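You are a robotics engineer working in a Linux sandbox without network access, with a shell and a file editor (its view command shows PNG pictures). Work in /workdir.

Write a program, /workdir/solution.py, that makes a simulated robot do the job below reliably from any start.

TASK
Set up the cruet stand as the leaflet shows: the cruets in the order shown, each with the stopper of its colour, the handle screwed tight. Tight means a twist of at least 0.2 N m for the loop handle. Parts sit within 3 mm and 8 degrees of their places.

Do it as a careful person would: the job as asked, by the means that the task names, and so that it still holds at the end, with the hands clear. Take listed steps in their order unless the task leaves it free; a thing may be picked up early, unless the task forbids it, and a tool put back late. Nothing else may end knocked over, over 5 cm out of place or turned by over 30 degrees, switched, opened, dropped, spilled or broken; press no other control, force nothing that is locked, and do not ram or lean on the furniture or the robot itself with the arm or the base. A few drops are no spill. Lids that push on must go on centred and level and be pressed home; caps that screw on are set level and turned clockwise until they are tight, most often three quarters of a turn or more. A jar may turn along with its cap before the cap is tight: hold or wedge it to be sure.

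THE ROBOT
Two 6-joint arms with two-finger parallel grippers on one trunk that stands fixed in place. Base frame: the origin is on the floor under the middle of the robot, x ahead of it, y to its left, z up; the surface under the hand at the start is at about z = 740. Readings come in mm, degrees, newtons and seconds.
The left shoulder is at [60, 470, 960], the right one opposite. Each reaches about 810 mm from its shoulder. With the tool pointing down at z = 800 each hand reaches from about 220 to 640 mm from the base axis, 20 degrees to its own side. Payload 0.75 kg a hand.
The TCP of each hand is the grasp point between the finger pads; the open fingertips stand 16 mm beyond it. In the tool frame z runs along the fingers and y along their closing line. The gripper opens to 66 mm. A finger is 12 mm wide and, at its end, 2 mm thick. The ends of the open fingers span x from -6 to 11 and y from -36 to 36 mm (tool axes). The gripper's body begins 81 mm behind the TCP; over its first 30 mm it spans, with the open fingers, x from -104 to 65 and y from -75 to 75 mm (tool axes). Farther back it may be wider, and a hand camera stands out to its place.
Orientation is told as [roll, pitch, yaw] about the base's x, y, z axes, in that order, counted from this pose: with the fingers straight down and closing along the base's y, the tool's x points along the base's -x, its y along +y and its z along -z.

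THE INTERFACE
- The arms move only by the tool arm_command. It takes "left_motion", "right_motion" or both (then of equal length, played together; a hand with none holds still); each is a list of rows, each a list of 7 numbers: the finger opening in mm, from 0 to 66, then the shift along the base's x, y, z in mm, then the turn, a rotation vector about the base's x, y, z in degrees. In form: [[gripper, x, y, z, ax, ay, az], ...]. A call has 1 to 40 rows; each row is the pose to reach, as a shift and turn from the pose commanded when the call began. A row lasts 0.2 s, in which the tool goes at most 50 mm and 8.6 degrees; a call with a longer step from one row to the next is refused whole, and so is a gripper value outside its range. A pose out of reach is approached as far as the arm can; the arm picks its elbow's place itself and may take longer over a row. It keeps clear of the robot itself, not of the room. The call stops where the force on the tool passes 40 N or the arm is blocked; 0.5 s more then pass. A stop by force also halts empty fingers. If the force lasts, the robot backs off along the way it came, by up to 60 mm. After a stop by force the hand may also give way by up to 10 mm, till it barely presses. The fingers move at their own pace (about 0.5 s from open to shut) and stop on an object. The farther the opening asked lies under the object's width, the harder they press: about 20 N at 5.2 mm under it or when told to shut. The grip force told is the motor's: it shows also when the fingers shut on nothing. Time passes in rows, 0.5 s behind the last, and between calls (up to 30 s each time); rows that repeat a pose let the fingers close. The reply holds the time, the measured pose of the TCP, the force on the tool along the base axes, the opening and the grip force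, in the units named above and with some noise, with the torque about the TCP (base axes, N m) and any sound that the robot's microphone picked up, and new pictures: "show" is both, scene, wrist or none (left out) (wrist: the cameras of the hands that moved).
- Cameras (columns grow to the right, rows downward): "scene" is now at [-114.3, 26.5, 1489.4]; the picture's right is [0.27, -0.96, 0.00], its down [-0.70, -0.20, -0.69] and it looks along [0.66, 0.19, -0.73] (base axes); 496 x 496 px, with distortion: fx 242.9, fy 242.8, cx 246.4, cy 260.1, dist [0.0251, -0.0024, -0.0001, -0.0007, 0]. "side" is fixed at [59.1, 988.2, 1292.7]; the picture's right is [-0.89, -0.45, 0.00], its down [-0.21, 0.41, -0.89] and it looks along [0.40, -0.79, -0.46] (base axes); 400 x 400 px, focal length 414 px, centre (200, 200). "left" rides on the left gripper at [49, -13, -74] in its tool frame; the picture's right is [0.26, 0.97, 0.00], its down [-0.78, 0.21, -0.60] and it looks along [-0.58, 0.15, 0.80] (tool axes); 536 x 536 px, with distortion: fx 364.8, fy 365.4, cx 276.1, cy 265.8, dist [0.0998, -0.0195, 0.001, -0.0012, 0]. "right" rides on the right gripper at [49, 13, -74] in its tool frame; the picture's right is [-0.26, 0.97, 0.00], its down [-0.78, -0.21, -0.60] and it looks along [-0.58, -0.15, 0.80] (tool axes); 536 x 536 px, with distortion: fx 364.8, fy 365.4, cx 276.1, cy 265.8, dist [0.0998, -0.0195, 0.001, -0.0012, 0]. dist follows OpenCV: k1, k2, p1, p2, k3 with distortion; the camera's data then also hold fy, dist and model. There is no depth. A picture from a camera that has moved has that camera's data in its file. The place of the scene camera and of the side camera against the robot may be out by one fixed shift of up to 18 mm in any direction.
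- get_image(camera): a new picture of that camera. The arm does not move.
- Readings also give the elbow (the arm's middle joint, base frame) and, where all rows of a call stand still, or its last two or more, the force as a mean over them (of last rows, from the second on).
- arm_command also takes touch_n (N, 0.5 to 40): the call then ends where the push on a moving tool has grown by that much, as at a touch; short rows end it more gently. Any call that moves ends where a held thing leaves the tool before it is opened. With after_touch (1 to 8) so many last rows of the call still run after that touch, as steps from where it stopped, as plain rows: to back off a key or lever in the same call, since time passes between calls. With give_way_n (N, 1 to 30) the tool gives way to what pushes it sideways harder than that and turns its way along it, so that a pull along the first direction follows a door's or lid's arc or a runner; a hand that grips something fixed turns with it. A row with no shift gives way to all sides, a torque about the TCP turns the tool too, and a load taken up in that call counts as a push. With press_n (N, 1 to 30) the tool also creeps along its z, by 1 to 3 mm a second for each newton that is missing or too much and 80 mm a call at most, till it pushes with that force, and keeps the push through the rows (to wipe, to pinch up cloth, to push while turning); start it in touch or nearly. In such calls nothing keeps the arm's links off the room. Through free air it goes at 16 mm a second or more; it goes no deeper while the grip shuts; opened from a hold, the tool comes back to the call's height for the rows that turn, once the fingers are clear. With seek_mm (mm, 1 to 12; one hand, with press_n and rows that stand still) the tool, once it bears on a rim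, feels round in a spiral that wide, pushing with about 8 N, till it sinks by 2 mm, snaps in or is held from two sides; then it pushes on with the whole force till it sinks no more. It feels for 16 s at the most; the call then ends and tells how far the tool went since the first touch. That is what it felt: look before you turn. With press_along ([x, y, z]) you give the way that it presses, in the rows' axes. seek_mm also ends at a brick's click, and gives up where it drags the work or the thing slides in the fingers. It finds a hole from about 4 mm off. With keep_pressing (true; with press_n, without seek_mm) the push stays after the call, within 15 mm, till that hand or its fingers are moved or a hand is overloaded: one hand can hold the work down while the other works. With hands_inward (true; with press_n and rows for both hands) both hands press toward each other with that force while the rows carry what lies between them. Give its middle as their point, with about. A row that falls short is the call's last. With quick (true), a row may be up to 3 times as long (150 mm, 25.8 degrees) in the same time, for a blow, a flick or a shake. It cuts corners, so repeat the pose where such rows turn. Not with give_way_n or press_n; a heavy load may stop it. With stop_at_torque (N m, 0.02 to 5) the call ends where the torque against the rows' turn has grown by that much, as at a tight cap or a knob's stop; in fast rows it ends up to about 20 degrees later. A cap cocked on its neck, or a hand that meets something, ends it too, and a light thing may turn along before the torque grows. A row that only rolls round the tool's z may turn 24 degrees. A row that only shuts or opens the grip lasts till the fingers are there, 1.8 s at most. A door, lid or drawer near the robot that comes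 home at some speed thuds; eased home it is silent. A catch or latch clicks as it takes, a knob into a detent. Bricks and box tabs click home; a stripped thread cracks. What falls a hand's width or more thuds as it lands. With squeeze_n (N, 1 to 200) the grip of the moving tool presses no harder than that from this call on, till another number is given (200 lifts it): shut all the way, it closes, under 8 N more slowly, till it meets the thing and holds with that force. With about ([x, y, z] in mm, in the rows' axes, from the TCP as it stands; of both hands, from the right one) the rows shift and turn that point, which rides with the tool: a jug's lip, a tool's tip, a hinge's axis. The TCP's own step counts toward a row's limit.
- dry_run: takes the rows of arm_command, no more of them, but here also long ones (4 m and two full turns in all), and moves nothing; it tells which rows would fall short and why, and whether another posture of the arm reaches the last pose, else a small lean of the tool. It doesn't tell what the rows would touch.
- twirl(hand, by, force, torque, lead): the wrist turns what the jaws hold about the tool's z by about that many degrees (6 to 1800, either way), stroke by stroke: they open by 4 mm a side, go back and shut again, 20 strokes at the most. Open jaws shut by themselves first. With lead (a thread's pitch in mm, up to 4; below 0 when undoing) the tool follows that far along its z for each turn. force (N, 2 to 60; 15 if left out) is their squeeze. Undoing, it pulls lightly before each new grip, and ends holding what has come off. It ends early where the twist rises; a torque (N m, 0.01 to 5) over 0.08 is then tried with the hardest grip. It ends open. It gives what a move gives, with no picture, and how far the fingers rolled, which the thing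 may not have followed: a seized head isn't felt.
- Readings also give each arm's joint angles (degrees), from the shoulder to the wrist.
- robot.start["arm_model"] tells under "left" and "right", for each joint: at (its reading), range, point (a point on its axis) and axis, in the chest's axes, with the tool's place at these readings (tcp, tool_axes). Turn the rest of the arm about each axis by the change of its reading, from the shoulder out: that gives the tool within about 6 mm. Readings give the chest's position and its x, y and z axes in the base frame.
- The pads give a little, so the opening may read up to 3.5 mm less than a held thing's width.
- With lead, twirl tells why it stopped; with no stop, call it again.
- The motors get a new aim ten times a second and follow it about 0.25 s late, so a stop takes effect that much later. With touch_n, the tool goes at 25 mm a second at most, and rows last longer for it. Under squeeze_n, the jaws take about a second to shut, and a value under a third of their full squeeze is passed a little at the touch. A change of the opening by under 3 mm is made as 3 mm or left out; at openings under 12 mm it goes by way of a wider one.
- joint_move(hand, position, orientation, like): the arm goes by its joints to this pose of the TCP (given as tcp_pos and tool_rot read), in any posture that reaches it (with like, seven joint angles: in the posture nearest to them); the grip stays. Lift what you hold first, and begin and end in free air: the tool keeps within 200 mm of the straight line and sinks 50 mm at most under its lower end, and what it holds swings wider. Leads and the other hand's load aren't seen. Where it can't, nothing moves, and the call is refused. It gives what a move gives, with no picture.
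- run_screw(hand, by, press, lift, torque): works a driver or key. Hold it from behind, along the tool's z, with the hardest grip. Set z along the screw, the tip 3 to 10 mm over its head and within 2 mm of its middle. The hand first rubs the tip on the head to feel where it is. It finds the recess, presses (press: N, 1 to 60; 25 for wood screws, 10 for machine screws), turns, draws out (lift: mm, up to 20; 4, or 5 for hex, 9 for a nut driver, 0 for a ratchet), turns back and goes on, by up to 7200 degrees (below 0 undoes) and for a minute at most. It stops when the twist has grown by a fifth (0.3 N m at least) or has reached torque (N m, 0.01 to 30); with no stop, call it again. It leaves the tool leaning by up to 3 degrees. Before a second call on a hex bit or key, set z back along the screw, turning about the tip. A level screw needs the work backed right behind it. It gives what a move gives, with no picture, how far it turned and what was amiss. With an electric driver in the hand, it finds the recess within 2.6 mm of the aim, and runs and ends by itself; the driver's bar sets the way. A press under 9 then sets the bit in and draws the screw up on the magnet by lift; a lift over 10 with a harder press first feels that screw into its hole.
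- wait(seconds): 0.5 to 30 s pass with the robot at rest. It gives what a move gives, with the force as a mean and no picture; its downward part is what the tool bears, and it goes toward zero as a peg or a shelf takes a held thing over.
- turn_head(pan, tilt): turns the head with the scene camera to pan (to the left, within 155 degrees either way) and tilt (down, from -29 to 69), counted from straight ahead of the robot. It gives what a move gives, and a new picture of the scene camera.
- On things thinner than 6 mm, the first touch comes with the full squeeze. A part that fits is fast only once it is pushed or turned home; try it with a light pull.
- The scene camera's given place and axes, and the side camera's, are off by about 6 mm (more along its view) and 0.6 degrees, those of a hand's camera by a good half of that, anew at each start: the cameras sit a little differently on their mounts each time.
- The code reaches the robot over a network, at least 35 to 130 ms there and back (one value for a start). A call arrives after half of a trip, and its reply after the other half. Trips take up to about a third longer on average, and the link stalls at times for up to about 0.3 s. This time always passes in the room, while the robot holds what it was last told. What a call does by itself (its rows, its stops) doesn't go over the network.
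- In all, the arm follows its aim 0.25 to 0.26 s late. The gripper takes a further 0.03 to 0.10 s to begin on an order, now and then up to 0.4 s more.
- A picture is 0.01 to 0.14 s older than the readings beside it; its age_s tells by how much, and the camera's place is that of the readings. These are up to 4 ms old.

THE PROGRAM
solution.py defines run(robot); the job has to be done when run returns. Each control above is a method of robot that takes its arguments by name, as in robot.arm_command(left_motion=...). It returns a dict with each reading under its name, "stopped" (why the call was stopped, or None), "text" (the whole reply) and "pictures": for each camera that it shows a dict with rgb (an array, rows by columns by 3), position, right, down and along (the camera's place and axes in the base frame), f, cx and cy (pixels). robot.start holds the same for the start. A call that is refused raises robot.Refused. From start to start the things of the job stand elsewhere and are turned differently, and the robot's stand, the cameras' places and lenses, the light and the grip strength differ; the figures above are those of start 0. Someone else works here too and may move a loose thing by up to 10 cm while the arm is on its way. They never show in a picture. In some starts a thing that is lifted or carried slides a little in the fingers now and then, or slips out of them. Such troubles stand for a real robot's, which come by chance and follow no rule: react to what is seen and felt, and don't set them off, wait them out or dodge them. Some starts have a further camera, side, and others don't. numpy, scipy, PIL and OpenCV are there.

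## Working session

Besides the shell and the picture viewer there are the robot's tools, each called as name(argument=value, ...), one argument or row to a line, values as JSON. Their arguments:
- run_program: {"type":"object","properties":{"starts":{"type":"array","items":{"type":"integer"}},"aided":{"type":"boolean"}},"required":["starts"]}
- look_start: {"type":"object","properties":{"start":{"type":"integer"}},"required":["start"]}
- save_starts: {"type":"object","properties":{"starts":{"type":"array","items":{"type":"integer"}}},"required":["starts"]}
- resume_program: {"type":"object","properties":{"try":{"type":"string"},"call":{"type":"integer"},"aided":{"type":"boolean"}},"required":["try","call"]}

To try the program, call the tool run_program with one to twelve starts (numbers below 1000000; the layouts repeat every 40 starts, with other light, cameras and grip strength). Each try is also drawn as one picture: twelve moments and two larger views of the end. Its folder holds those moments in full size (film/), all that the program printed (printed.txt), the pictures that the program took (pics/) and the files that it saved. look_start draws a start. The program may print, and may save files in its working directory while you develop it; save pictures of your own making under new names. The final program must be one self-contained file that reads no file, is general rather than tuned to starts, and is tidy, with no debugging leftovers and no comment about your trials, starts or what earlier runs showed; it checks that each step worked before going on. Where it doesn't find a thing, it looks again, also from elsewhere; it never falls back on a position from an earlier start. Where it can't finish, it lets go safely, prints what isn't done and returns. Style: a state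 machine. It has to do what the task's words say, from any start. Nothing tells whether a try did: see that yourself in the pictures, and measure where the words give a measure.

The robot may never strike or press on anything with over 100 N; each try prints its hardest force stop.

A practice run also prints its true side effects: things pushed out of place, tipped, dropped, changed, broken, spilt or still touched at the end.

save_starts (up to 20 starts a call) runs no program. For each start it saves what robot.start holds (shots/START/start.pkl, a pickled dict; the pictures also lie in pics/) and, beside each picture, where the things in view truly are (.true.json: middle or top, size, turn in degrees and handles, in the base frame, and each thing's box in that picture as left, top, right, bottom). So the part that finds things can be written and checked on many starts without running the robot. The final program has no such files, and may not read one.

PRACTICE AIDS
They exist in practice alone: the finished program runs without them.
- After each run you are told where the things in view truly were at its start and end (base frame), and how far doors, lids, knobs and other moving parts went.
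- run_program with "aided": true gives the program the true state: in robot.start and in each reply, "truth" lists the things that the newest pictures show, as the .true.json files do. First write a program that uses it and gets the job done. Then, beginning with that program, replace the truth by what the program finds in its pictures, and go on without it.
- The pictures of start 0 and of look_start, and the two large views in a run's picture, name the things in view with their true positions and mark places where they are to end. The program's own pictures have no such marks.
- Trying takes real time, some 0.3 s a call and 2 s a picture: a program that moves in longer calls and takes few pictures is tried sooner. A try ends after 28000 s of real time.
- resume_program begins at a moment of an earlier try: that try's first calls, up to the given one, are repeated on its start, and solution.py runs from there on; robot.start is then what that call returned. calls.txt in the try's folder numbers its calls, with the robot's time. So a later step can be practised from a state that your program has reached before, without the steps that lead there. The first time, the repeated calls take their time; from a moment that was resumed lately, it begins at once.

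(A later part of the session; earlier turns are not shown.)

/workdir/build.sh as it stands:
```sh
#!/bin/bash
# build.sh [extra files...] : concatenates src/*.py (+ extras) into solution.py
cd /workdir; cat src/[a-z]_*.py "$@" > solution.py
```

```bash
cd /workdir && (python3 mock2.py "[7,9]" 0.1 2>&1 | grep -v -i gimbal | tail -20); ./build.sh; tail -30 solution.py; grep -n "open(\|pickle\|truth" solution.py
```

```text
  self.read(self.robot.arm_command(**{self.side + "_motion": rows}, **options))
  self.read(self.robot.joint_move(hand=self.side, position=position, orientation=turn, like=like))
7 753 34 11 ['The cruet stand is set up.']
9 894 43 17 ['The cruet stand is set up.']
        arm.set_opening(arm.opening)
        if thing and (thing is self.stand or thing.seated):
            self.let_go(upright(arm.pose @ thing.grip), self.move.grasp.opening)
        elif thing and arm.width < self.move.grasp.width / 3:
            arm.held = None
        self.rise(max(TABLE + 190, min(arm.pose.p[2] + 70, 990)))
        self.scene.loosen(self.scene.assembly(), 2, 2)
        if not arm.held:
            arm.set_opening(66.0)
        if self.scene.clutter is None:
            return self.survey
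        self.look()
        return self.carry if arm.held else self.choose

    def finish(self):
        """Lets go of whatever is still held where it finds a rest, takes the hands away and tells how things stand."""
        undone = ["the %s is not in its place" % thing.name for thing in self.waiting()]
        undone += ["the handle is not tight"] * (not self.tight)
        print("Not done: " + "; ".join(undone) if undone else "The cruet stand is set up.")
        with contextlib.suppress(Setback):
            if self.arm.held:
                self.arm.follow(self.arm.line(Pose([*self.arm.pose.p[:2], TABLE + 20], self.arm.pose.R), 4), touch_n=10)
                self.arm.set_opening(62)
                self.arm.held = None
            self.rise(TABLE + 210)
            self.use(None)


def run(robot):
    Job(robot).run()
```

run_program(
  starts=[131,132,133,134,135,136,137,138,139,140,141,142],
)

```text
start 131: the program ran to its end; ended at 922 s after 545 calls; force stops 0; side effects: none; picture: runs/038_start131/film.png
truly, at the start (base frame, mm): cruet stand middle [370.0, 137.0, 778.0], turned -90.0 degrees; ring frame middle [470.0, 363.0, 751.0], turned -3.0 degrees; pink cruet middle [573.0, 3.0, 785.0], turned -68.0 degrees; pink stopper middle [476.0, 47.0, 759.0], turned 11.0 degrees; green cruet middle [535.0, -116.0, 785.0], turned 66.0 degrees; green stopper middle [430.0, -260.0, 759.0], turned -115.0 degrees; yellow cruet middle [458.0, -182.0, 785.0], turned -38.0 degrees; yellow stopper middle [356.0, -237.0, 759.0], turned -22.0 degrees; blue cruet middle [449.0, -116.0, 785.0], turned 103.0 degrees; blue stopper middle [289.0, -52.0, 759.0], turned 110.0 degrees; loop handle middle [523.0, 159.0, 749.0], turned 174.0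 degrees; drilled stopper block middle [345.0, -75.0, 752.0], turned -90.0 degrees; cruet leaflet middle [724.0, 379.0, 873.0], turned -90.0 degrees; large tree tier middle [450.0, -390.0, 770.0], turned -79.0 degrees; candelabra leaflet middle [726.0, -49.0, 873.0], turned 90.0 degrees
truly, at the end (base frame, mm): cruet stand middle [370.0, 137.0, 778.0], turned -91.0 degrees; ring frame middle [370.0, 137.0, 793.0], turned -93.0 degrees; pink cruet middle [339.0, 172.0, 801.0], turned -10.0 degrees; pink stopper middle [339.0, 172.0, 851.0], turned 78.0 degrees; green cruet middle [336.0, 106.0, 801.0], turned 114.0 degrees; green stopper middle [336.0, 106.0, 851.0], turned -11.0 degrees; yellow cruet middle [401.0, 103.0, 801.0], turned 73.0 degrees; yellow stopper middle [402.0, 103.0, 851.0], turned 128.0 degrees; blue cruet middle [405.0, 169.0, 801.0], turned 57.0 degrees; blue stopper middle [405.0, 169.0, 851.0], turned 94.0 degrees; loop handle middle [370.0, 137.0, 855.0], turned -178.0 degrees; large tree tier middle [450.0, -390.0, 770.0], turned -79.0 degrees; medium tree tier middle [360.0, -550.0, 769.0], turned -79.0 degrees; pointed tree top middle [510.0, -550.0, 771.0], turned -79.0 degrees; cruet leaflet middle [724.0, 379.0, 873.0], turned -90.0 degrees; tree leaflet middle [724.0, -481.0, 873.0], turned -90.0 degrees
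Setback: the left arm was stopped: stopped in row 11 (left hand): the held thing left the tool; the commanded pose is now the measured one
The cruet stand is set up.

start 132: the program ran to its end; ended at 1044 s after 625 calls; force stops 0; side effects: none; picture: runs/038_start132/film.png
truly, at the start (base frame, mm): cruet stand middle [496.0, 236.0, 778.0], turned 36.0 degrees; ring frame middle [507.0, 446.0, 751.0], turned 168.0 degrees; pink cruet middle [320.0, -248.0, 785.0], turned 18.0 degrees; pink stopper middle [354.0, 198.0, 759.0], turned 27.0 degrees; green cruet middle [580.0, -224.0, 785.0], turned 93.0 degrees; green stopper middle [442.0, 5.0, 759.0], turned -172.0 degrees; yellow cruet middle [472.0, 71.0, 785.0], turned 94.0 degrees; yellow stopper middle [292.0, 66.0, 759.0], turned 103.0 degrees; blue cruet middle [498.0, -65.0, 785.0], turned 48.0 degrees; blue stopper middle [439.0, -199.0, 759.0], turned -116.0 degrees; loop handle middle [350.0, 411.0, 749.0], turned 87.0 degrees; drilled stopper block middle [345.0, -75.0, 752.0], turned -90.0 degrees
truly, at the end (base frame, mm): cruet stand middle [496.0, 236.0, 778.0], turned 36.0 degrees; ring frame middle [496.0, 236.0, 793.0], turned 125.0 degrees; pink cruet middle [449.0, 244.0, 801.0], turned -55.0 degrees; pink stopper middle [449.0, 244.0, 851.0], turned -18.0 degrees; green cruet middle [487.0, 191.0, 801.0], turned -160.0 degrees; green stopper middle [487.0, 191.0, 851.0], turned -162.0 degrees; yellow cruet middle [542.0, 229.0, 801.0], turned 157.0 degrees; yellow stopper middle [542.0, 229.0, 851.0], turned 60.0 degrees; blue cruet middle [503.0, 283.0, 801.0], turned 137.0 degrees; blue stopper middle [503.0, 283.0, 851.0], turned 34.0 degrees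; loop handle middle [496.0, 236.0, 855.0], turned -161.0 degrees; large tree tier middle [450.0, -390.0, 770.0], turned -79.0 degrees; medium tree tier middle [360.0, -550.0, 769.0], turned -79.0 degrees; pointed tree top middle [510.0, -550.0, 771.0], turned -79.0 degrees; tree leaflet middle [724.0, -481.0, 873.0], turned -90.0 degrees; cruet leaflet middle [724.0, 379.0, 873.0], turned -90.0 degrees
Setback: the left arm was stopped: stopped in row 4 (left hand): the held thing left the tool; the commanded pose is now the measured one
The cruet stand is set up.

start 133: the program ran to its end; ended at 988 s after 553 calls; force stops 0; side effects: none; picture: runs/038_start133/film.png
truly, at the start (base frame, mm): cruet stand middle [483.0, -3.0, 778.0], turned -38.0 degrees; ring frame middle [505.0, 228.0, 751.0], turned -123.0 degrees; pink cruet middle [482.0, -199.0, 785.0], turned 133.0 degrees; pink stopper middle [308.0, 39.0, 759.0], turned 70.0 degrees; green cruet middle [411.0, -182.0, 785.0], turned -165.0 degrees; green stopper middle [351.0, 15.0, 759.0], turned -94.0 degrees; yellow cruet middle [431.0, -289.0, 785.0], turned -118.0 degrees; yellow stopper middle [436.0, -383.0, 759.0], turned -128.0 degrees; blue cruet middle [554.0, -234.0, 785.0], turned -48.0 degrees; blue stopper middle [289.0, -37.0, 759.0], turned -52.0 degrees; loop handle middle [305.0, 174.0, 749.0], turned -90.0 degrees; drilled stopper block middle [345.0, -225.0, 752.0], turned -90.0 degrees; large tree tier middle [450.0, -540.0, 770.0], turned -79.0 degrees; candelabra leaflet middle [726.0, -199.0, 873.0], turned 90.0 degrees
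truly, at the end (base frame, mm): cruet stand middle [425.0, 86.0, 778.0], turned -36.0 degrees; ring frame middle [425.0, 86.0, 793.0], turned 147.0 degrees; pink cruet middle [415.0, 131.0, 801.0], turned -141.0 degrees; pink stopper middle [415.0, 131.0, 851.0], turned 28.0 degrees; green cruet middle [379.0, 76.0, 801.0], turned -103.0 degrees; green stopper middle [380.0, 76.0, 851.0], turned -170.0 degrees; yellow cruet middle [435.0, 40.0, 801.0], turned -130.0 degrees; yellow stopper middle [435.0, 40.0, 851.0], turned 8.0 degrees; blue cruet middle [470.0, 97.0, 801.0], turned -58.0 degrees; blue stopper middle [470.0, 96.0, 851.0], turned -52.0 degrees; loop handle middle [425.0, 86.0, 855.0], turned -160.0 degrees; large tree tier middle [450.0, -540.0, 770.0], turned -79.0 degrees; drilled stopper block middle [345.0, -225.0, 752.0], turned -90.0 degrees; medium tree tier middle [360.0, -700.0, 769.0], turned -79.0 degrees; pointed tree top middle [510.0, -700.0, 771.0], turned -79.0 degrees; tree leaflet middle [723.0, -631.0, 873.0], turned -90.0 degrees
The cruet stand is set up.

start 134: the program ran to its end; ended at 1019 s after 563 calls; force stops 0; side effects: none; picture: runs/038_start134/film.png
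truly, at the start (base frame, mm): cruet stand middle [414.0, 161.0, 778.0], turned 134.0 degrees; ring frame middle [529.0, 388.0, 751.0], turned 113.0 degrees; pink cruet middle [273.0, -7.0, 785.0], turned 63.0 degrees; pink stopper middle [518.0, -155.0, 759.0], turned 74.0 degrees; green cruet middle [578.0, -31.0, 785.0], turned 148.0 degrees; green stopper middle [451.0, -155.0, 759.0], turned -68.0 degrees; yellow cruet middle [540.0, -218.0, 785.0], turned -145.0 degrees; yellow stopper middle [503.0, 17.0, 759.0], turned 110.0 degrees; blue cruet middle [581.0, -143.0, 785.0], turned 90.0 degrees; blue stopper middle [586.0, 139.0, 759.0], turned -95.0 degrees; loop handle middle [398.0, 405.0, 749.0], turned -170.0 degrees; medium tree tier middle [360.0, -550.0, 769.0], turned -79.0 degrees; pointed tree top middle [510.0, -550.0, 771.0], turned -79.0 degrees; large tree tier middle [450.0, -390.0, 770.0], turned -79.0 degrees; drilled stopper block middle [345.0, -75.0, 752.0], turned -90.0 degrees; tree leaflet middle [724.0, -481.0, 873.0], turned -90.0 degrees
truly, at the end (base frame, mm): cruet stand middle [414.0, 161.0, 778.0], turned 134.0 degrees; ring frame middle [414.0, 161.0, 793.0], turned 46.0 degrees; pink cruet middle [414.0, 207.0, 801.0], turned 138.0 degrees; pink stopper middle [414.0, 207.0, 851.0], turned -15.0 degrees; green cruet middle [368.0, 160.0, 801.0], turned -117.0 degrees; green stopper middle [368.0, 160.0, 851.0], turned -114.0 degrees; yellow cruet middle [415.0, 115.0, 801.0], turned -68.0 degrees; yellow stopper middle [415.0, 115.0, 851.0], turned -131.0 degrees; blue cruet middle [461.0, 162.0, 801.0], turned 135.0 degrees; blue stopper middle [461.0, 162.0, 851.0], turned -139.0 degrees; loop handle middle [414.0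, 161.0, 855.0], turned -152.0 degrees; large tree tier middle [450.0, -390.0, 770.0], turned -79.0 degrees; medium tree tier middle [360.0, -550.0, 769.0], turned -79.0 degrees; pointed tree top middle [510.0, -550.0, 771.0], turned -79.0 degrees; tree leaflet middle [724.0, -481.0, 873.0], turned -90.0 degrees; cruet leaflet middle [724.0, 379.0, 873.0], turned -90.0 degrees
The cruet stand is set up.

start 135: the program ran to its end; ended at 1002 s after 561 calls; force stops 0; side effects: none; picture: runs/038_start135/film.png
truly, at the start (base frame, mm): cruet stand middle [450.0, 15.0, 778.0], turned -90.0 degrees; ring frame middle [522.0, 288.0, 751.0], turned 84.0 degrees; pink cruet middle [313.0, -46.0, 785.0], turned -85.0 degrees; pink stopper middle [582.0, 74.0, 759.0], turned -113.0 degrees; green cruet middle [296.0, 67.0, 785.0], turned -17.0 degrees; green stopper middle [450.0, -127.0, 759.0], turned 135.0 degrees; yellow cruet middle [572.0, -115.0, 785.0], turned 124.0 degrees; yellow stopper middle [290.0, 3.0, 759.0], turned -160.0 degrees; blue cruet middle [517.0, -303.0, 785.0], turned -138.0 degrees; blue stopper middle [282.0, -337.0, 759.0], turned 13.0 degrees; loop handle middle [373.0, 177.0, 749.0], turned -144.0 degrees; drilled stopper block middle [345.0, -225.0, 752.0], turned -90.0 degrees; candelabra leaflet middle [726.0, -199.0, 873.0], turned 90.0 degrees; large tree tier middle [450.0, -540.0, 770.0], turned -79.0 degrees
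truly, at the end (base frame, mm): cruet stand middle [415.0, 96.0, 778.0], turned -91.0 degrees; ring frame middle [415.0, 96.0, 793.0], turned 86.0 degrees; pink cruet middle [384.0, 132.0, 801.0], turned -69.0 degrees; pink stopper middle [384.0, 132.0, 851.0], turned -52.0 degrees; green cruet middle [379.0, 65.0, 801.0], turned -1.0 degrees; green stopper middle [379.0, 66.0, 851.0], turned -165.0 degrees; yellow cruet middle [446.0, 61.0, 801.0], turned -157.0 degrees; yellow stopper middle [445.0, 61.0, 851.0], turned 168.0 degrees; blue cruet middle [450.0, 127.0, 801.0], turned -128.0 degrees; blue stopper middle [450.0, 128.0, 851.0], turned -136.0 degrees; loop handle middle [415.0, 96.0, 855.0], turned -179.0 degrees; large tree tier middle [450.0, -540.0, 770.0], turned -79.0 degrees; drilled stopper block middle [345.0, -225.0, 752.0], turned -90.0 degrees; medium tree tier middle [360.0, -700.0, 769.0], turned -79.0 degrees; pointed tree top middle [510.0, -700.0, 771.0], turned -79.0 degrees; tree leaflet middle [723.0, -631.0, 873.0], turned -90.0 degrees
The cruet stand is set up.

start 136: the program ran to its end; ended at 1056 s after 619 calls; force stops 0; side effects: none; picture: runs/038_start136/film.png
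truly, at the start (base frame, mm): cruet stand middle [499.0, 70.0, 778.0], turned 30.0 degrees; ring frame middle [338.0, 310.0, 751.0], turned -119.0 degrees; pink cruet middle [579.0, -115.0, 785.0], turned 125.0 degrees; pink stopper middle [273.0, -71.0, 759.0], turned -59.0 degrees; green cruet middle [540.0, 258.0, 785.0], turned -19.0 degrees; green stopper middle [343.0, 7.0, 759.0], turned 0.0 degrees; yellow cruet middle [544.0, -247.0, 785.0], turned -52.0 degrees; yellow stopper middle [457.0, -230.0, 759.0], turned 14.0 degrees; blue cruet middle [489.0, -167.0, 785.0], turned 128.0 degrees; blue stopper middle [412.0, -97.0, 759.0], turned 111.0 degrees; loop handle middle [297.0, 128.0, 749.0], turned -19.0 degrees; medium tree tier middle [360.0, -600.0, 769.0], turned -79.0 degrees; pointed tree top middle [510.0, -600.0, 771.0], turned -79.0 degrees; drilled stopper block middle [345.0, -125.0, 752.0], turned -90.0 degrees; large tree tier middle [450.0, -440.0, 770.0], turned -79.0 degrees
truly, at the end (base frame, mm): cruet stand middle [432.0, 126.0, 778.0], turned 29.0 degrees; ring frame middle [432.0, 126.0, 793.0], turned -151.0 degrees; pink cruet middle [387.0, 138.0, 801.0], turned 171.0 degrees; pink stopper middle [387.0, 138.0, 851.0], turned -89.0 degrees; green cruet middle [419.0, 81.0, 801.0], turned -39.0 degrees; green stopper middle [419.0, 81.0, 851.0], turned 45.0 degrees; yellow cruet middle [477.0, 113.0, 801.0], turned -90.0 degrees; yellow stopper middle [477.0, 113.0, 851.0], turned 58.0 degrees; blue cruet middle [445.0, 171.0, 801.0], turned 111.0 degrees; blue stopper middle [445.0, 171.0, 851.0], turned 75.0 degrees; loop handle middle [432.0, 126.0, 855.0], turned 170.0 degrees; large tree tier middle [450.0, -440.0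, 770.0], turned -79.0 degrees; medium tree tier middle [360.0, -600.0, 769.0], turned -79.0 degrees; pointed tree top middle [510.0, -600.0, 771.0], turned -79.0 degrees; tree leaflet middle [723.0, -531.0, 873.0], turned -90.0 degrees; cruet leaflet middle [724.0, 329.0, 873.0], turned -90.0 degrees
The cruet stand is set up.

start 137: the program ran to its end; ended at 1132 s after 676 calls; force stops 0; side effects: none; picture: runs/038_start137/film.png
truly, at the start (base frame, mm): cruet stand middle [528.0, 46.0, 778.0], turned 125.0 degrees; ring frame middle [491.0, 243.0, 751.0], turned 6.0 degrees; pink cruet middle [609.0, -264.0, 785.0], turned -112.0 degrees; pink stopper middle [341.0, 17.0, 759.0], turned -95.0 degrees; green cruet middle [356.0, -68.0, 785.0], turned -52.0 degrees; green stopper middle [514.0, -297.0, 759.0], turned -106.0 degrees; yellow cruet middle [498.0, -229.0, 785.0], turned -146.0 degrees; yellow stopper middle [557.0, -366.0, 759.0], turned 10.0 degrees; blue cruet middle [604.0, -130.0, 785.0], turned 11.0 degrees; blue stopper middle [370.0, 112.0, 759.0], turned -70.0 degrees; loop handle middle [331.0, 192.0, 748.0], turned -104.0 degrees; drilled stopper block middle [395.0, -225.0, 752.0], turned -90.0 degrees; large tree tier middle [500.0, -540.0, 770.0], turned -79.0 degrees
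truly, at the end (base frame, mm): cruet stand middle [486.0, 160.0, 778.0], turned 121.0 degrees; ring frame middle [486.0, 160.0, 793.0], turned 31.0 degrees; pink cruet middle [440.0, 171.0, 801.0], turned -33.0 degrees; pink stopper middle [440.0, 171.0, 851.0], turned -15.0 degrees; green cruet middle [475.0, 115.0, 801.0], turned -48.0 degrees; green stopper middle [475.0, 115.0, 851.0], turned 29.0 degrees; yellow cruet middle [531.0, 149.0, 801.0], turned -51.0 degrees; yellow stopper middle [531.0, 149.0, 851.0], turned -80.0 degrees; blue cruet middle [497.0, 205.0, 801.0], turned 60.0 degrees; blue stopper middle [497.0, 205.0, 851.0], turned -105.0 degrees; loop handle middle [486.0, 160.0, 855.0], turned -149.0 degrees; large tree tier middle [500.0, -540.0, 770.0], turned -79.0 degrees; drilled stopper block middle [395.0, -225.0, 752.0], turned -90.0 degrees; medium tree tier middle [410.0, -700.0, 769.0], turned -79.0 degrees; pointed tree top middle [560.0, -700.0, 771.0], turned -79.0 degrees
The cruet stand is set up.

start 138: the program ran to its end; ended at 961 s after 538 calls; force stops 0; side effects: none; picture: runs/038_start138/film.png
truly, at the start (base frame, mm): cruet stand middle [461.0, -5.0, 778.0], turned 74.0 degrees; ring frame middle [468.0, 229.0, 751.0], turned 98.0 degrees; pink cruet middle [461.0, -352.0, 785.0], turned -43.0 degrees; pink stopper middle [283.0, -335.0, 759.0], turned -122.0 degrees; green cruet middle [417.0, -250.0, 785.0], turned 68.0 degrees; green stopper middle [334.0, 24.0, 759.0], turned -89.0 degrees; yellow cruet middle [375.0, -398.0, 785.0], turned 128.0 degrees; yellow stopper middle [468.0, -160.0, 759.0], turned 134.0 degrees; blue cruet middle [559.0, -260.0, 785.0], turned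 -130.0 degrees; blue stopper middle [552.0, -189.0, 759.0], turned -9.0 degrees; loop handle middle [315.0, 196.0, 749.0], turned -83.0 degrees; large tree tier middle [450.0, -540.0, 770.0], turned -79.0 degrees; drilled stopper block middle [345.0, -225.0, 752.0], turned -90.0 degrees; cruet leaflet middle [724.0, 229.0, 873.0], turned -90.0 degrees
truly, at the end (base frame, mm): cruet stand middle [433.0, 61.0, 778.0], turned 74.0 degrees; ring frame middle [433.0, 61.0, 793.0], turned 164.0 degrees; pink cruet middle [411.0, 102.0, 801.0], turned -56.0 degrees; pink stopper middle [411.0, 102.0, 851.0], turned 28.0 degrees; green cruet middle [392.0, 39.0, 801.0], turned 159.0 degrees; green stopper middle [392.0, 39.0, 851.0], turned -125.0 degrees; yellow cruet middle [456.0, 20.0, 801.0], turned -97.0 degrees; yellow stopper middle [456.0, 20.0, 851.0], turned 89.0 degrees; blue cruet middle [475.0, 84.0, 801.0], turned -32.0 degrees; blue stopper middle [475.0, 84.0, 851.0], turned 80.0 degrees; loop handle middle [433.0, 61.0, 855.0], turned 12.0 degrees; large tree tier middle [450.0, -540.0, 770.0], turned -79.0 degrees; drilled stopper block middle [345.0, -225.0, 752.0], turned -90.0 degrees; medium tree tier middle [360.0, -700.0, 769.0], turned -79.0 degrees; pointed tree top middle [510.0, -700.0, 771.0], turned -79.0 degrees; cruet leaflet middle [724.0, 229.0, 873.0], turned -90.0 degrees
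Setback: the right arm was stopped: stopped in row 4 (right hand): the held thing left the tool; the commanded pose is now the measured one
The cruet stand is set up.

start 139: the program ran to its end; ended at 990 s after 573 calls; force stops 0; side effects: none; picture: runs/038_start139/film.png
truly, at the start (base frame, mm): cruet stand middle [509.0, 243.0, 778.0], turned 36.0 degrees; ring frame middle [490.0, 466.0, 751.0], turned 157.0 degrees; pink cruet middle [445.0, -111.0, 785.0], turned 5.0 degrees; pink stopper middle [375.0, 312.0, 759.0], turned -1.0 degrees; green cruet middle [508.0, 16.0, 785.0], turned 164.0 degrees; green stopper middle [396.0, -179.0, 759.0], turned -24.0 degrees; yellow cruet middle [547.0, 90.0, 785.0], turned 108.0 degrees; yellow stopper middle [349.0, -205.0, 759.0], turned -75.0 degrees; blue cruet middle [448.0, -25.0, 785.0], turned -84.0 degrees; blue stopper middle [346.0, 240.0, 759.0], turned -89.0 degrees; loop handle middle [343.0, 151.0, 749.0], turned 51.0 degrees; drilled stopper block middle [345.0, -25.0, 752.0], turned -90.0 degrees; large tree tier middle [450.0, -340.0, 770.0], turned -79.0 degrees
truly, at the end (base frame, mm): cruet stand middle [509.0, 243.0, 778.0], turned 36.0 degrees; ring frame middle [509.0, 243.0, 793.0], turned 34.0 degrees; pink cruet middle [464.0, 252.0, 801.0], turned 97.0 degrees; pink stopper middle [464.0, 252.0, 851.0], turned 89.0 degrees; green cruet middle [500.0, 197.0, 801.0], turned -121.0 degrees; green stopper middle [500.0, 197.0, 851.0], turned 63.0 degrees; yellow cruet middle [556.0, 233.0, 801.0], turned 112.0 degrees; yellow stopper middle [556.0, 233.0, 851.0], turned 31.0 degrees; blue cruet middle [519.0, 289.0, 801.0], turned 5.0 degrees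; blue stopper middle [519.0, 289.0, 851.0], turned 40.0 degrees; loop handle middle [509.0, 243.0, 855.0], turned -173.0 degrees; medium tree tier middle [360.0, -500.0, 769.0], turned -79.0 degrees; large tree tier middle [450.0, -340.0, 770.0], turned -79.0 degrees; pointed tree top middle [510.0, -500.0, 771.0], turned -79.0 degrees; tree leaflet middle [724.0, -431.0, 873.0], turned -90.0 degrees; cruet leaflet middle [724.0, 429.0, 873.0], turned -90.0 degrees
Setback: the left arm was stopped: stopped in row 4 (left hand): the held thing left the tool; the commanded pose is now the measured one
The cruet stand is set up.

start 140: the program ran to its end; ended at 954 s after 509 calls; force stops 0; side effects: none; picture: runs/038_start140/film.png
truly, at the start (base frame, mm): cruet stand middle [425.0, 84.0, 778.0], turned -162.0 degrees; ring frame middle [486.0, 283.0, 751.0], turned 60.0 degrees; pink cruet middle [578.0, -238.0, 785.0], turned -6.0 degrees; pink stopper middle [386.0, -378.0, 759.0], turned 54.0 degrees; green cruet middle [440.0, -108.0, 785.0], turned 171.0 degrees; green stopper middle [432.0, -411.0, 759.0], turned 144.0 degrees; yellow cruet middle [569.0, -95.0, 785.0], turned 63.0 degrees; yellow stopper middle [297.0, -192.0, 759.0], turned 33.0 degrees; blue cruet middle [474.0, -227.0, 785.0], turned 133.0 degrees; blue stopper middle [289.0, 7.0, 759.0], turned 14.0 degrees; loop handle middle [324.0, -80.0, 749.0], turned 59.0 degrees; drilled stopper block middle [345.0, -225.0, 752.0], turned -90.0 degrees; candelabra leaflet middle [726.0, -199.0, 873.0], turned 90.0 degrees; cruet leaflet middle [724.0, 229.0, 873.0], turned -90.0 degrees
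truly, at the end (base frame, mm): cruet stand middle [425.0, 84.0, 778.0], turned -162.0 degrees; ring frame middle [425.0, 84.0, 793.0], turned -73.0 degrees; pink cruet middle [384.0, 105.0, 801.0], turned 53.0 degrees; pink stopper middle [384.0, 105.0, 851.0], turned 175.0 degrees; green cruet middle [403.0, 43.0, 801.0], turned 111.0 degrees; green stopper middle [404.0, 43.0, 851.0], turned -95.0 degrees; yellow cruet middle [466.0, 62.0, 801.0], turned 94.0 degrees; yellow stopper middle [466.0, 63.0, 851.0], turned -72.0 degrees; blue cruet middle [447.0, 125.0, 801.0], turned 58.0 degrees; blue stopper middle [447.0, 126.0, 851.0], turned -16.0 degrees; loop handle middle [425.0, 84.0, 855.0], turned 108.0 degrees; large tree tier middle [450.0, -540.0, 770.0], turned -79.0 degrees; drilled stopper block middle [345.0, -225.0, 752.0], turned -90.0 degrees; medium tree tier middle [360.0, -700.0, 769.0], turned -79.0 degrees; pointed tree top middle [510.0, -700.0, 771.0], turned -79.0 degrees; cruet leaflet middle [724.0, 229.0, 873.0], turned -90.0 degrees
The cruet stand is set up.

start 141: the program ran to its end; ended at 1074 s after 610 calls; force stops 0; side effects: none; picture: runs/038_start141/film.png
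truly, at the start (base frame, mm): cruet stand middle [487.0, 90.0, 778.0], turned -90.0 degrees; ring frame middle [533.0, 288.0, 751.0], turned -170.0 degrees; pink cruet middle [482.0, -319.0, 785.0], turned -155.0 degrees; pink stopper middle [355.0, -39.0, 759.0], turned 52.0 degrees; green cruet middle [476.0, -130.0, 785.0], turned 26.0 degrees; green stopper middle [389.0, -286.0, 759.0], turned 149.0 degrees; yellow cruet middle [623.0, -97.0, 785.0], turned 23.0 degrees; yellow stopper middle [555.0, -178.0, 759.0], turned 107.0 degrees; blue cruet middle [494.0, -58.0, 785.0], turned -155.0 degrees; blue stopper middle [339.0, 6.0, 759.0], turned 171.0 degrees; loop handle middle [379.0, 238.0, 749.0], turned -143.0 degrees; drilled stopper block middle [395.0, -175.0, 752.0], turned -90.0 degrees
truly, at the end (base frame, mm): cruet stand middle [438.0, 90.0, 778.0], turned -91.0 degrees; ring frame middle [439.0, 90.0, 793.0], turned 179.0 degrees; pink cruet middle [407.0, 123.0, 801.0], turned -171.0 degrees; pink stopper middle [407.0, 123.0, 851.0], turned 83.0 degrees; green cruet middle [405.0, 57.0, 801.0], turned -41.0 degrees; green stopper middle [405.0, 57.0, 851.0], turned -91.0 degrees; yellow cruet middle [471.0, 57.0, 801.0], turned 53.0 degrees; yellow stopper middle [471.0, 57.0, 851.0], turned 46.0 degrees; blue cruet middle [472.0, 122.0, 801.0], turned -175.0 degrees; blue stopper middle [472.0, 122.0, 851.0], turned 153.0 degrees; loop handle middle [438.0, 90.0, 855.0], turned 19.0 degrees; large tree tier middle [500.0, -490.0, 770.0], turned -79.0 degrees; medium tree tier middle [410.0, -650.0, 769.0], turned -79.0 degrees; drilled stopper block middle [395.0, -175.0, 752.0], turned -90.0 degrees; pointed tree top middle [560.0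, -650.0, 771.0], turned -79.0 degrees
Setback: the handle did not go home
The cruet stand is set up.

start 142: the program ran to its end; ended at 1007 s after 579 calls; force stops 0; side effects: none; picture: runs/038_start142/film.png
truly, at the start (base frame, mm): cruet stand middle [337.0, 134.0, 778.0], turned -1.0 degrees; ring frame middle [493.0, 305.0, 751.0], turned 97.0 degrees; pink cruet middle [432.0, -76.0, 785.0], turned 60.0 degrees; pink stopper middle [439.0, -171.0, 759.0], turned -18.0 degrees; green cruet middle [481.0, -268.0, 785.0], turned 102.0 degrees; green stopper middle [489.0, 52.0, 759.0], turned 133.0 degrees; yellow cruet middle [340.0, -299.0, 785.0], turned 84.0 degrees; yellow stopper middle [513.0, 102.0, 759.0], turned 90.0 degrees; blue cruet middle [500.0, -205.0, 785.0], turned -68.0 degrees; blue stopper middle [400.0, 18.0, 759.0], turned -132.0 degrees; loop handle middle [327.0, 261.0, 749.0], turned -87.0 degrees; drilled stopper block middle [345.0, -125.0, 752.0], turned -90.0 degrees; large tree tier middle [450.0, -440.0, 770.0], turned -79.0 degrees; candelabra leaflet middle [726.0, -99.0, 873.0], turned 90.0 degrees
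truly, at the end (base frame, mm): cruet stand middle [337.0, 134.0, 778.0], turned -2.0 degrees; ring frame middle [337.0, 134.0, 793.0], turned -4.0 degrees; pink cruet middle [307.0, 170.0, 801.0], turned 128.0 degrees; pink stopper middle [307.0, 170.0, 851.0], turned 87.0 degrees; green cruet middle [302.0, 103.0, 801.0], turned 175.0 degrees; green stopper middle [302.0, 103.0, 851.0], turned 117.0 degrees; yellow cruet middle [368.0, 99.0, 801.0], turned 52.0 degrees; yellow stopper middle [368.0, 98.0, 851.0], turned 45.0 degrees; blue cruet middle [372.0, 165.0, 801.0], turned 64.0 degrees; blue stopper middle [373.0, 165.0, 851.0], turned -164.0 degrees; loop handle middle [337.0, 134.0, 855.0], turned 176.0 degrees; large tree tier middle [450.0, -440.0, 770.0], turned -79.0 degrees; medium tree tier middle [360.0, -600.0, 769.0], turned -79.0 degrees; pointed tree top middle [510.0, -600.0, 771.0], turned -79.0 degrees; tree leaflet middle [723.0, -531.0, 873.0], turned -90.0 degrees; cruet leaflet middle [724.0, 329.0, 873.0], turned -90.0 degrees
Setback: the left arm was stopped: stopped in row 4 (left hand): the held thing left the tool; the commanded pose is now the measured one
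The cruet stand is set up.
```

View /workdir/runs/038_start131/film.png

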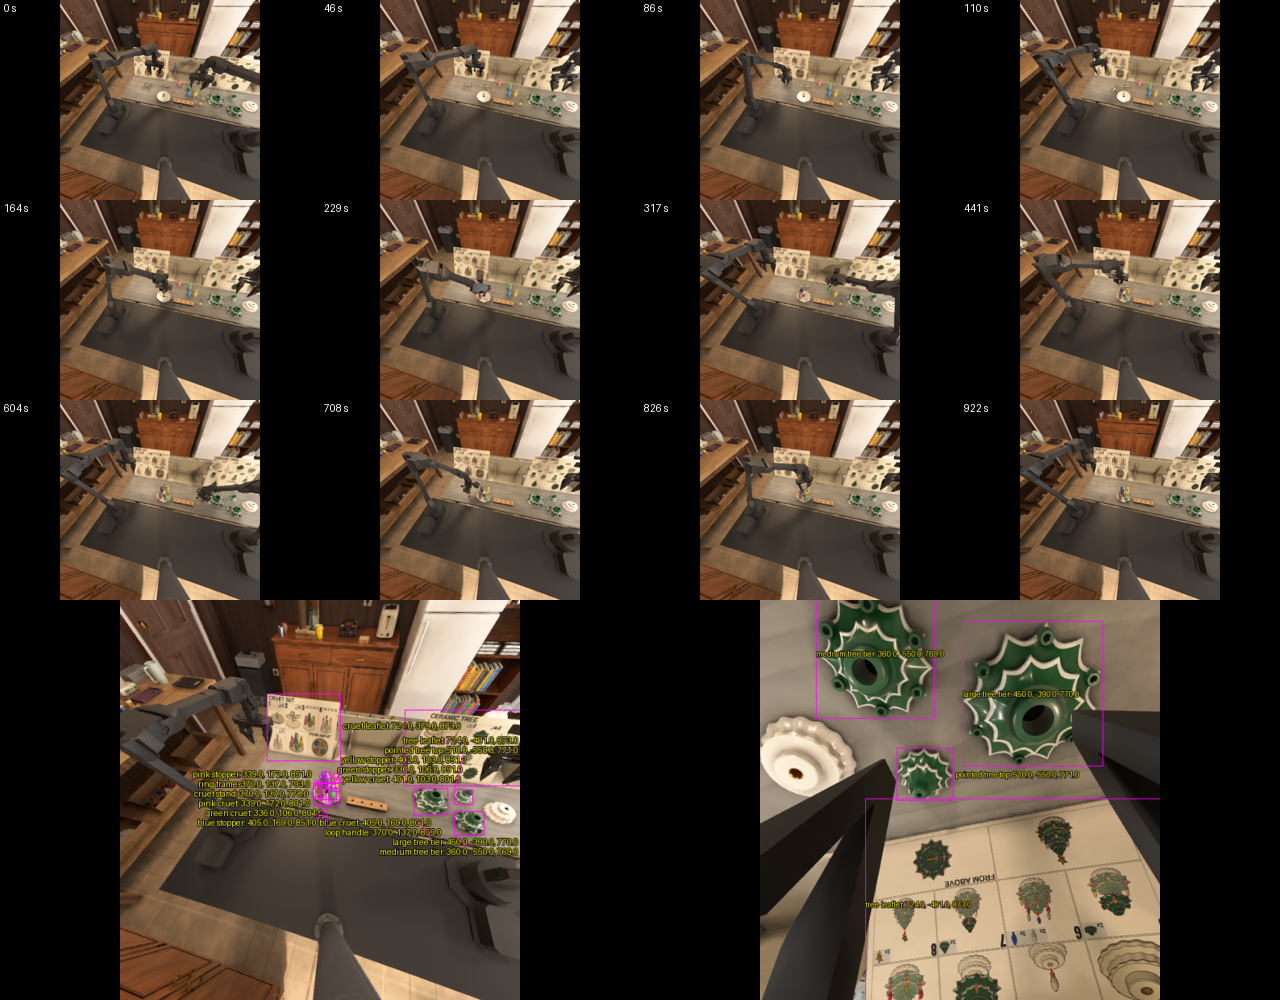

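```bash
cd /workdir; ls runs/038_start131 runs/038_start131/film; ls runs/038_start131/pics | wc -l
```

```text
runs/038_start131:
calls.txt
film
film.png
pics
printed.txt
solution.py

runs/038_start131/film:
00_0s.png
01_46s.png
02_86s.png
03_110s.png
04_164s.png
05_229s.png
06_317s.png
07_441s.png
08_604s.png
09_708s.png
10_826s.png
11_922s.png
260
```

```bash
cd /workdir && python3 - <<'E'
import glob, cv2, numpy as np
tiles=[]
for s in range(131,143):
    fs=sorted(glob.glob(f'runs/038_start{s}/pics/*_left.png')+glob.glob(f'runs/038_start{s}/pics/*_right.png'), key=lambda f:int(f.split('/')[-1].split('_')[0]))
    im=cv2.imread(fs[-1]); im=cv2.resize(im,(400,400)); cv2.putText(im,f'{s} '+fs[-1].split('/')[-1],(5,20),0,0.6,(0,255,255),2); tiles.append(im)
cv2.imwrite('v/end038.jpg',np.vstack([np.hstack(tiles[i:i+4]) for i in (0,4,8)]))
E
tail -25 runs/038_start131/calls.txt | cut -c1-220
```

```text
521 871.8 s arm_command
522 879.6 s arm_command
523 881.1 s arm_command
524 886.3 s arm_command
525 887.1 s arm_command
526 888.5 s arm_command
527 889.5 s arm_command
528 891.0 s arm_command
529 893.6 s arm_command
530 894.4 s joint_move
531 895.3 s arm_command
532 896.1 s joint_move
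533 896.8 s arm_command
534 900.4 s joint_move
535 901.5 s arm_command
536 903.1 s arm_command
537 904.6 s arm_command
538 905.3 s arm_command
539 907.6 s arm_command
540 910.4 s arm_command
541 911.2 s arm_command
542 914.9 s arm_command
543 915.6 s arm_command
544 917.1 s arm_command
545 922.1 s arm_command
```

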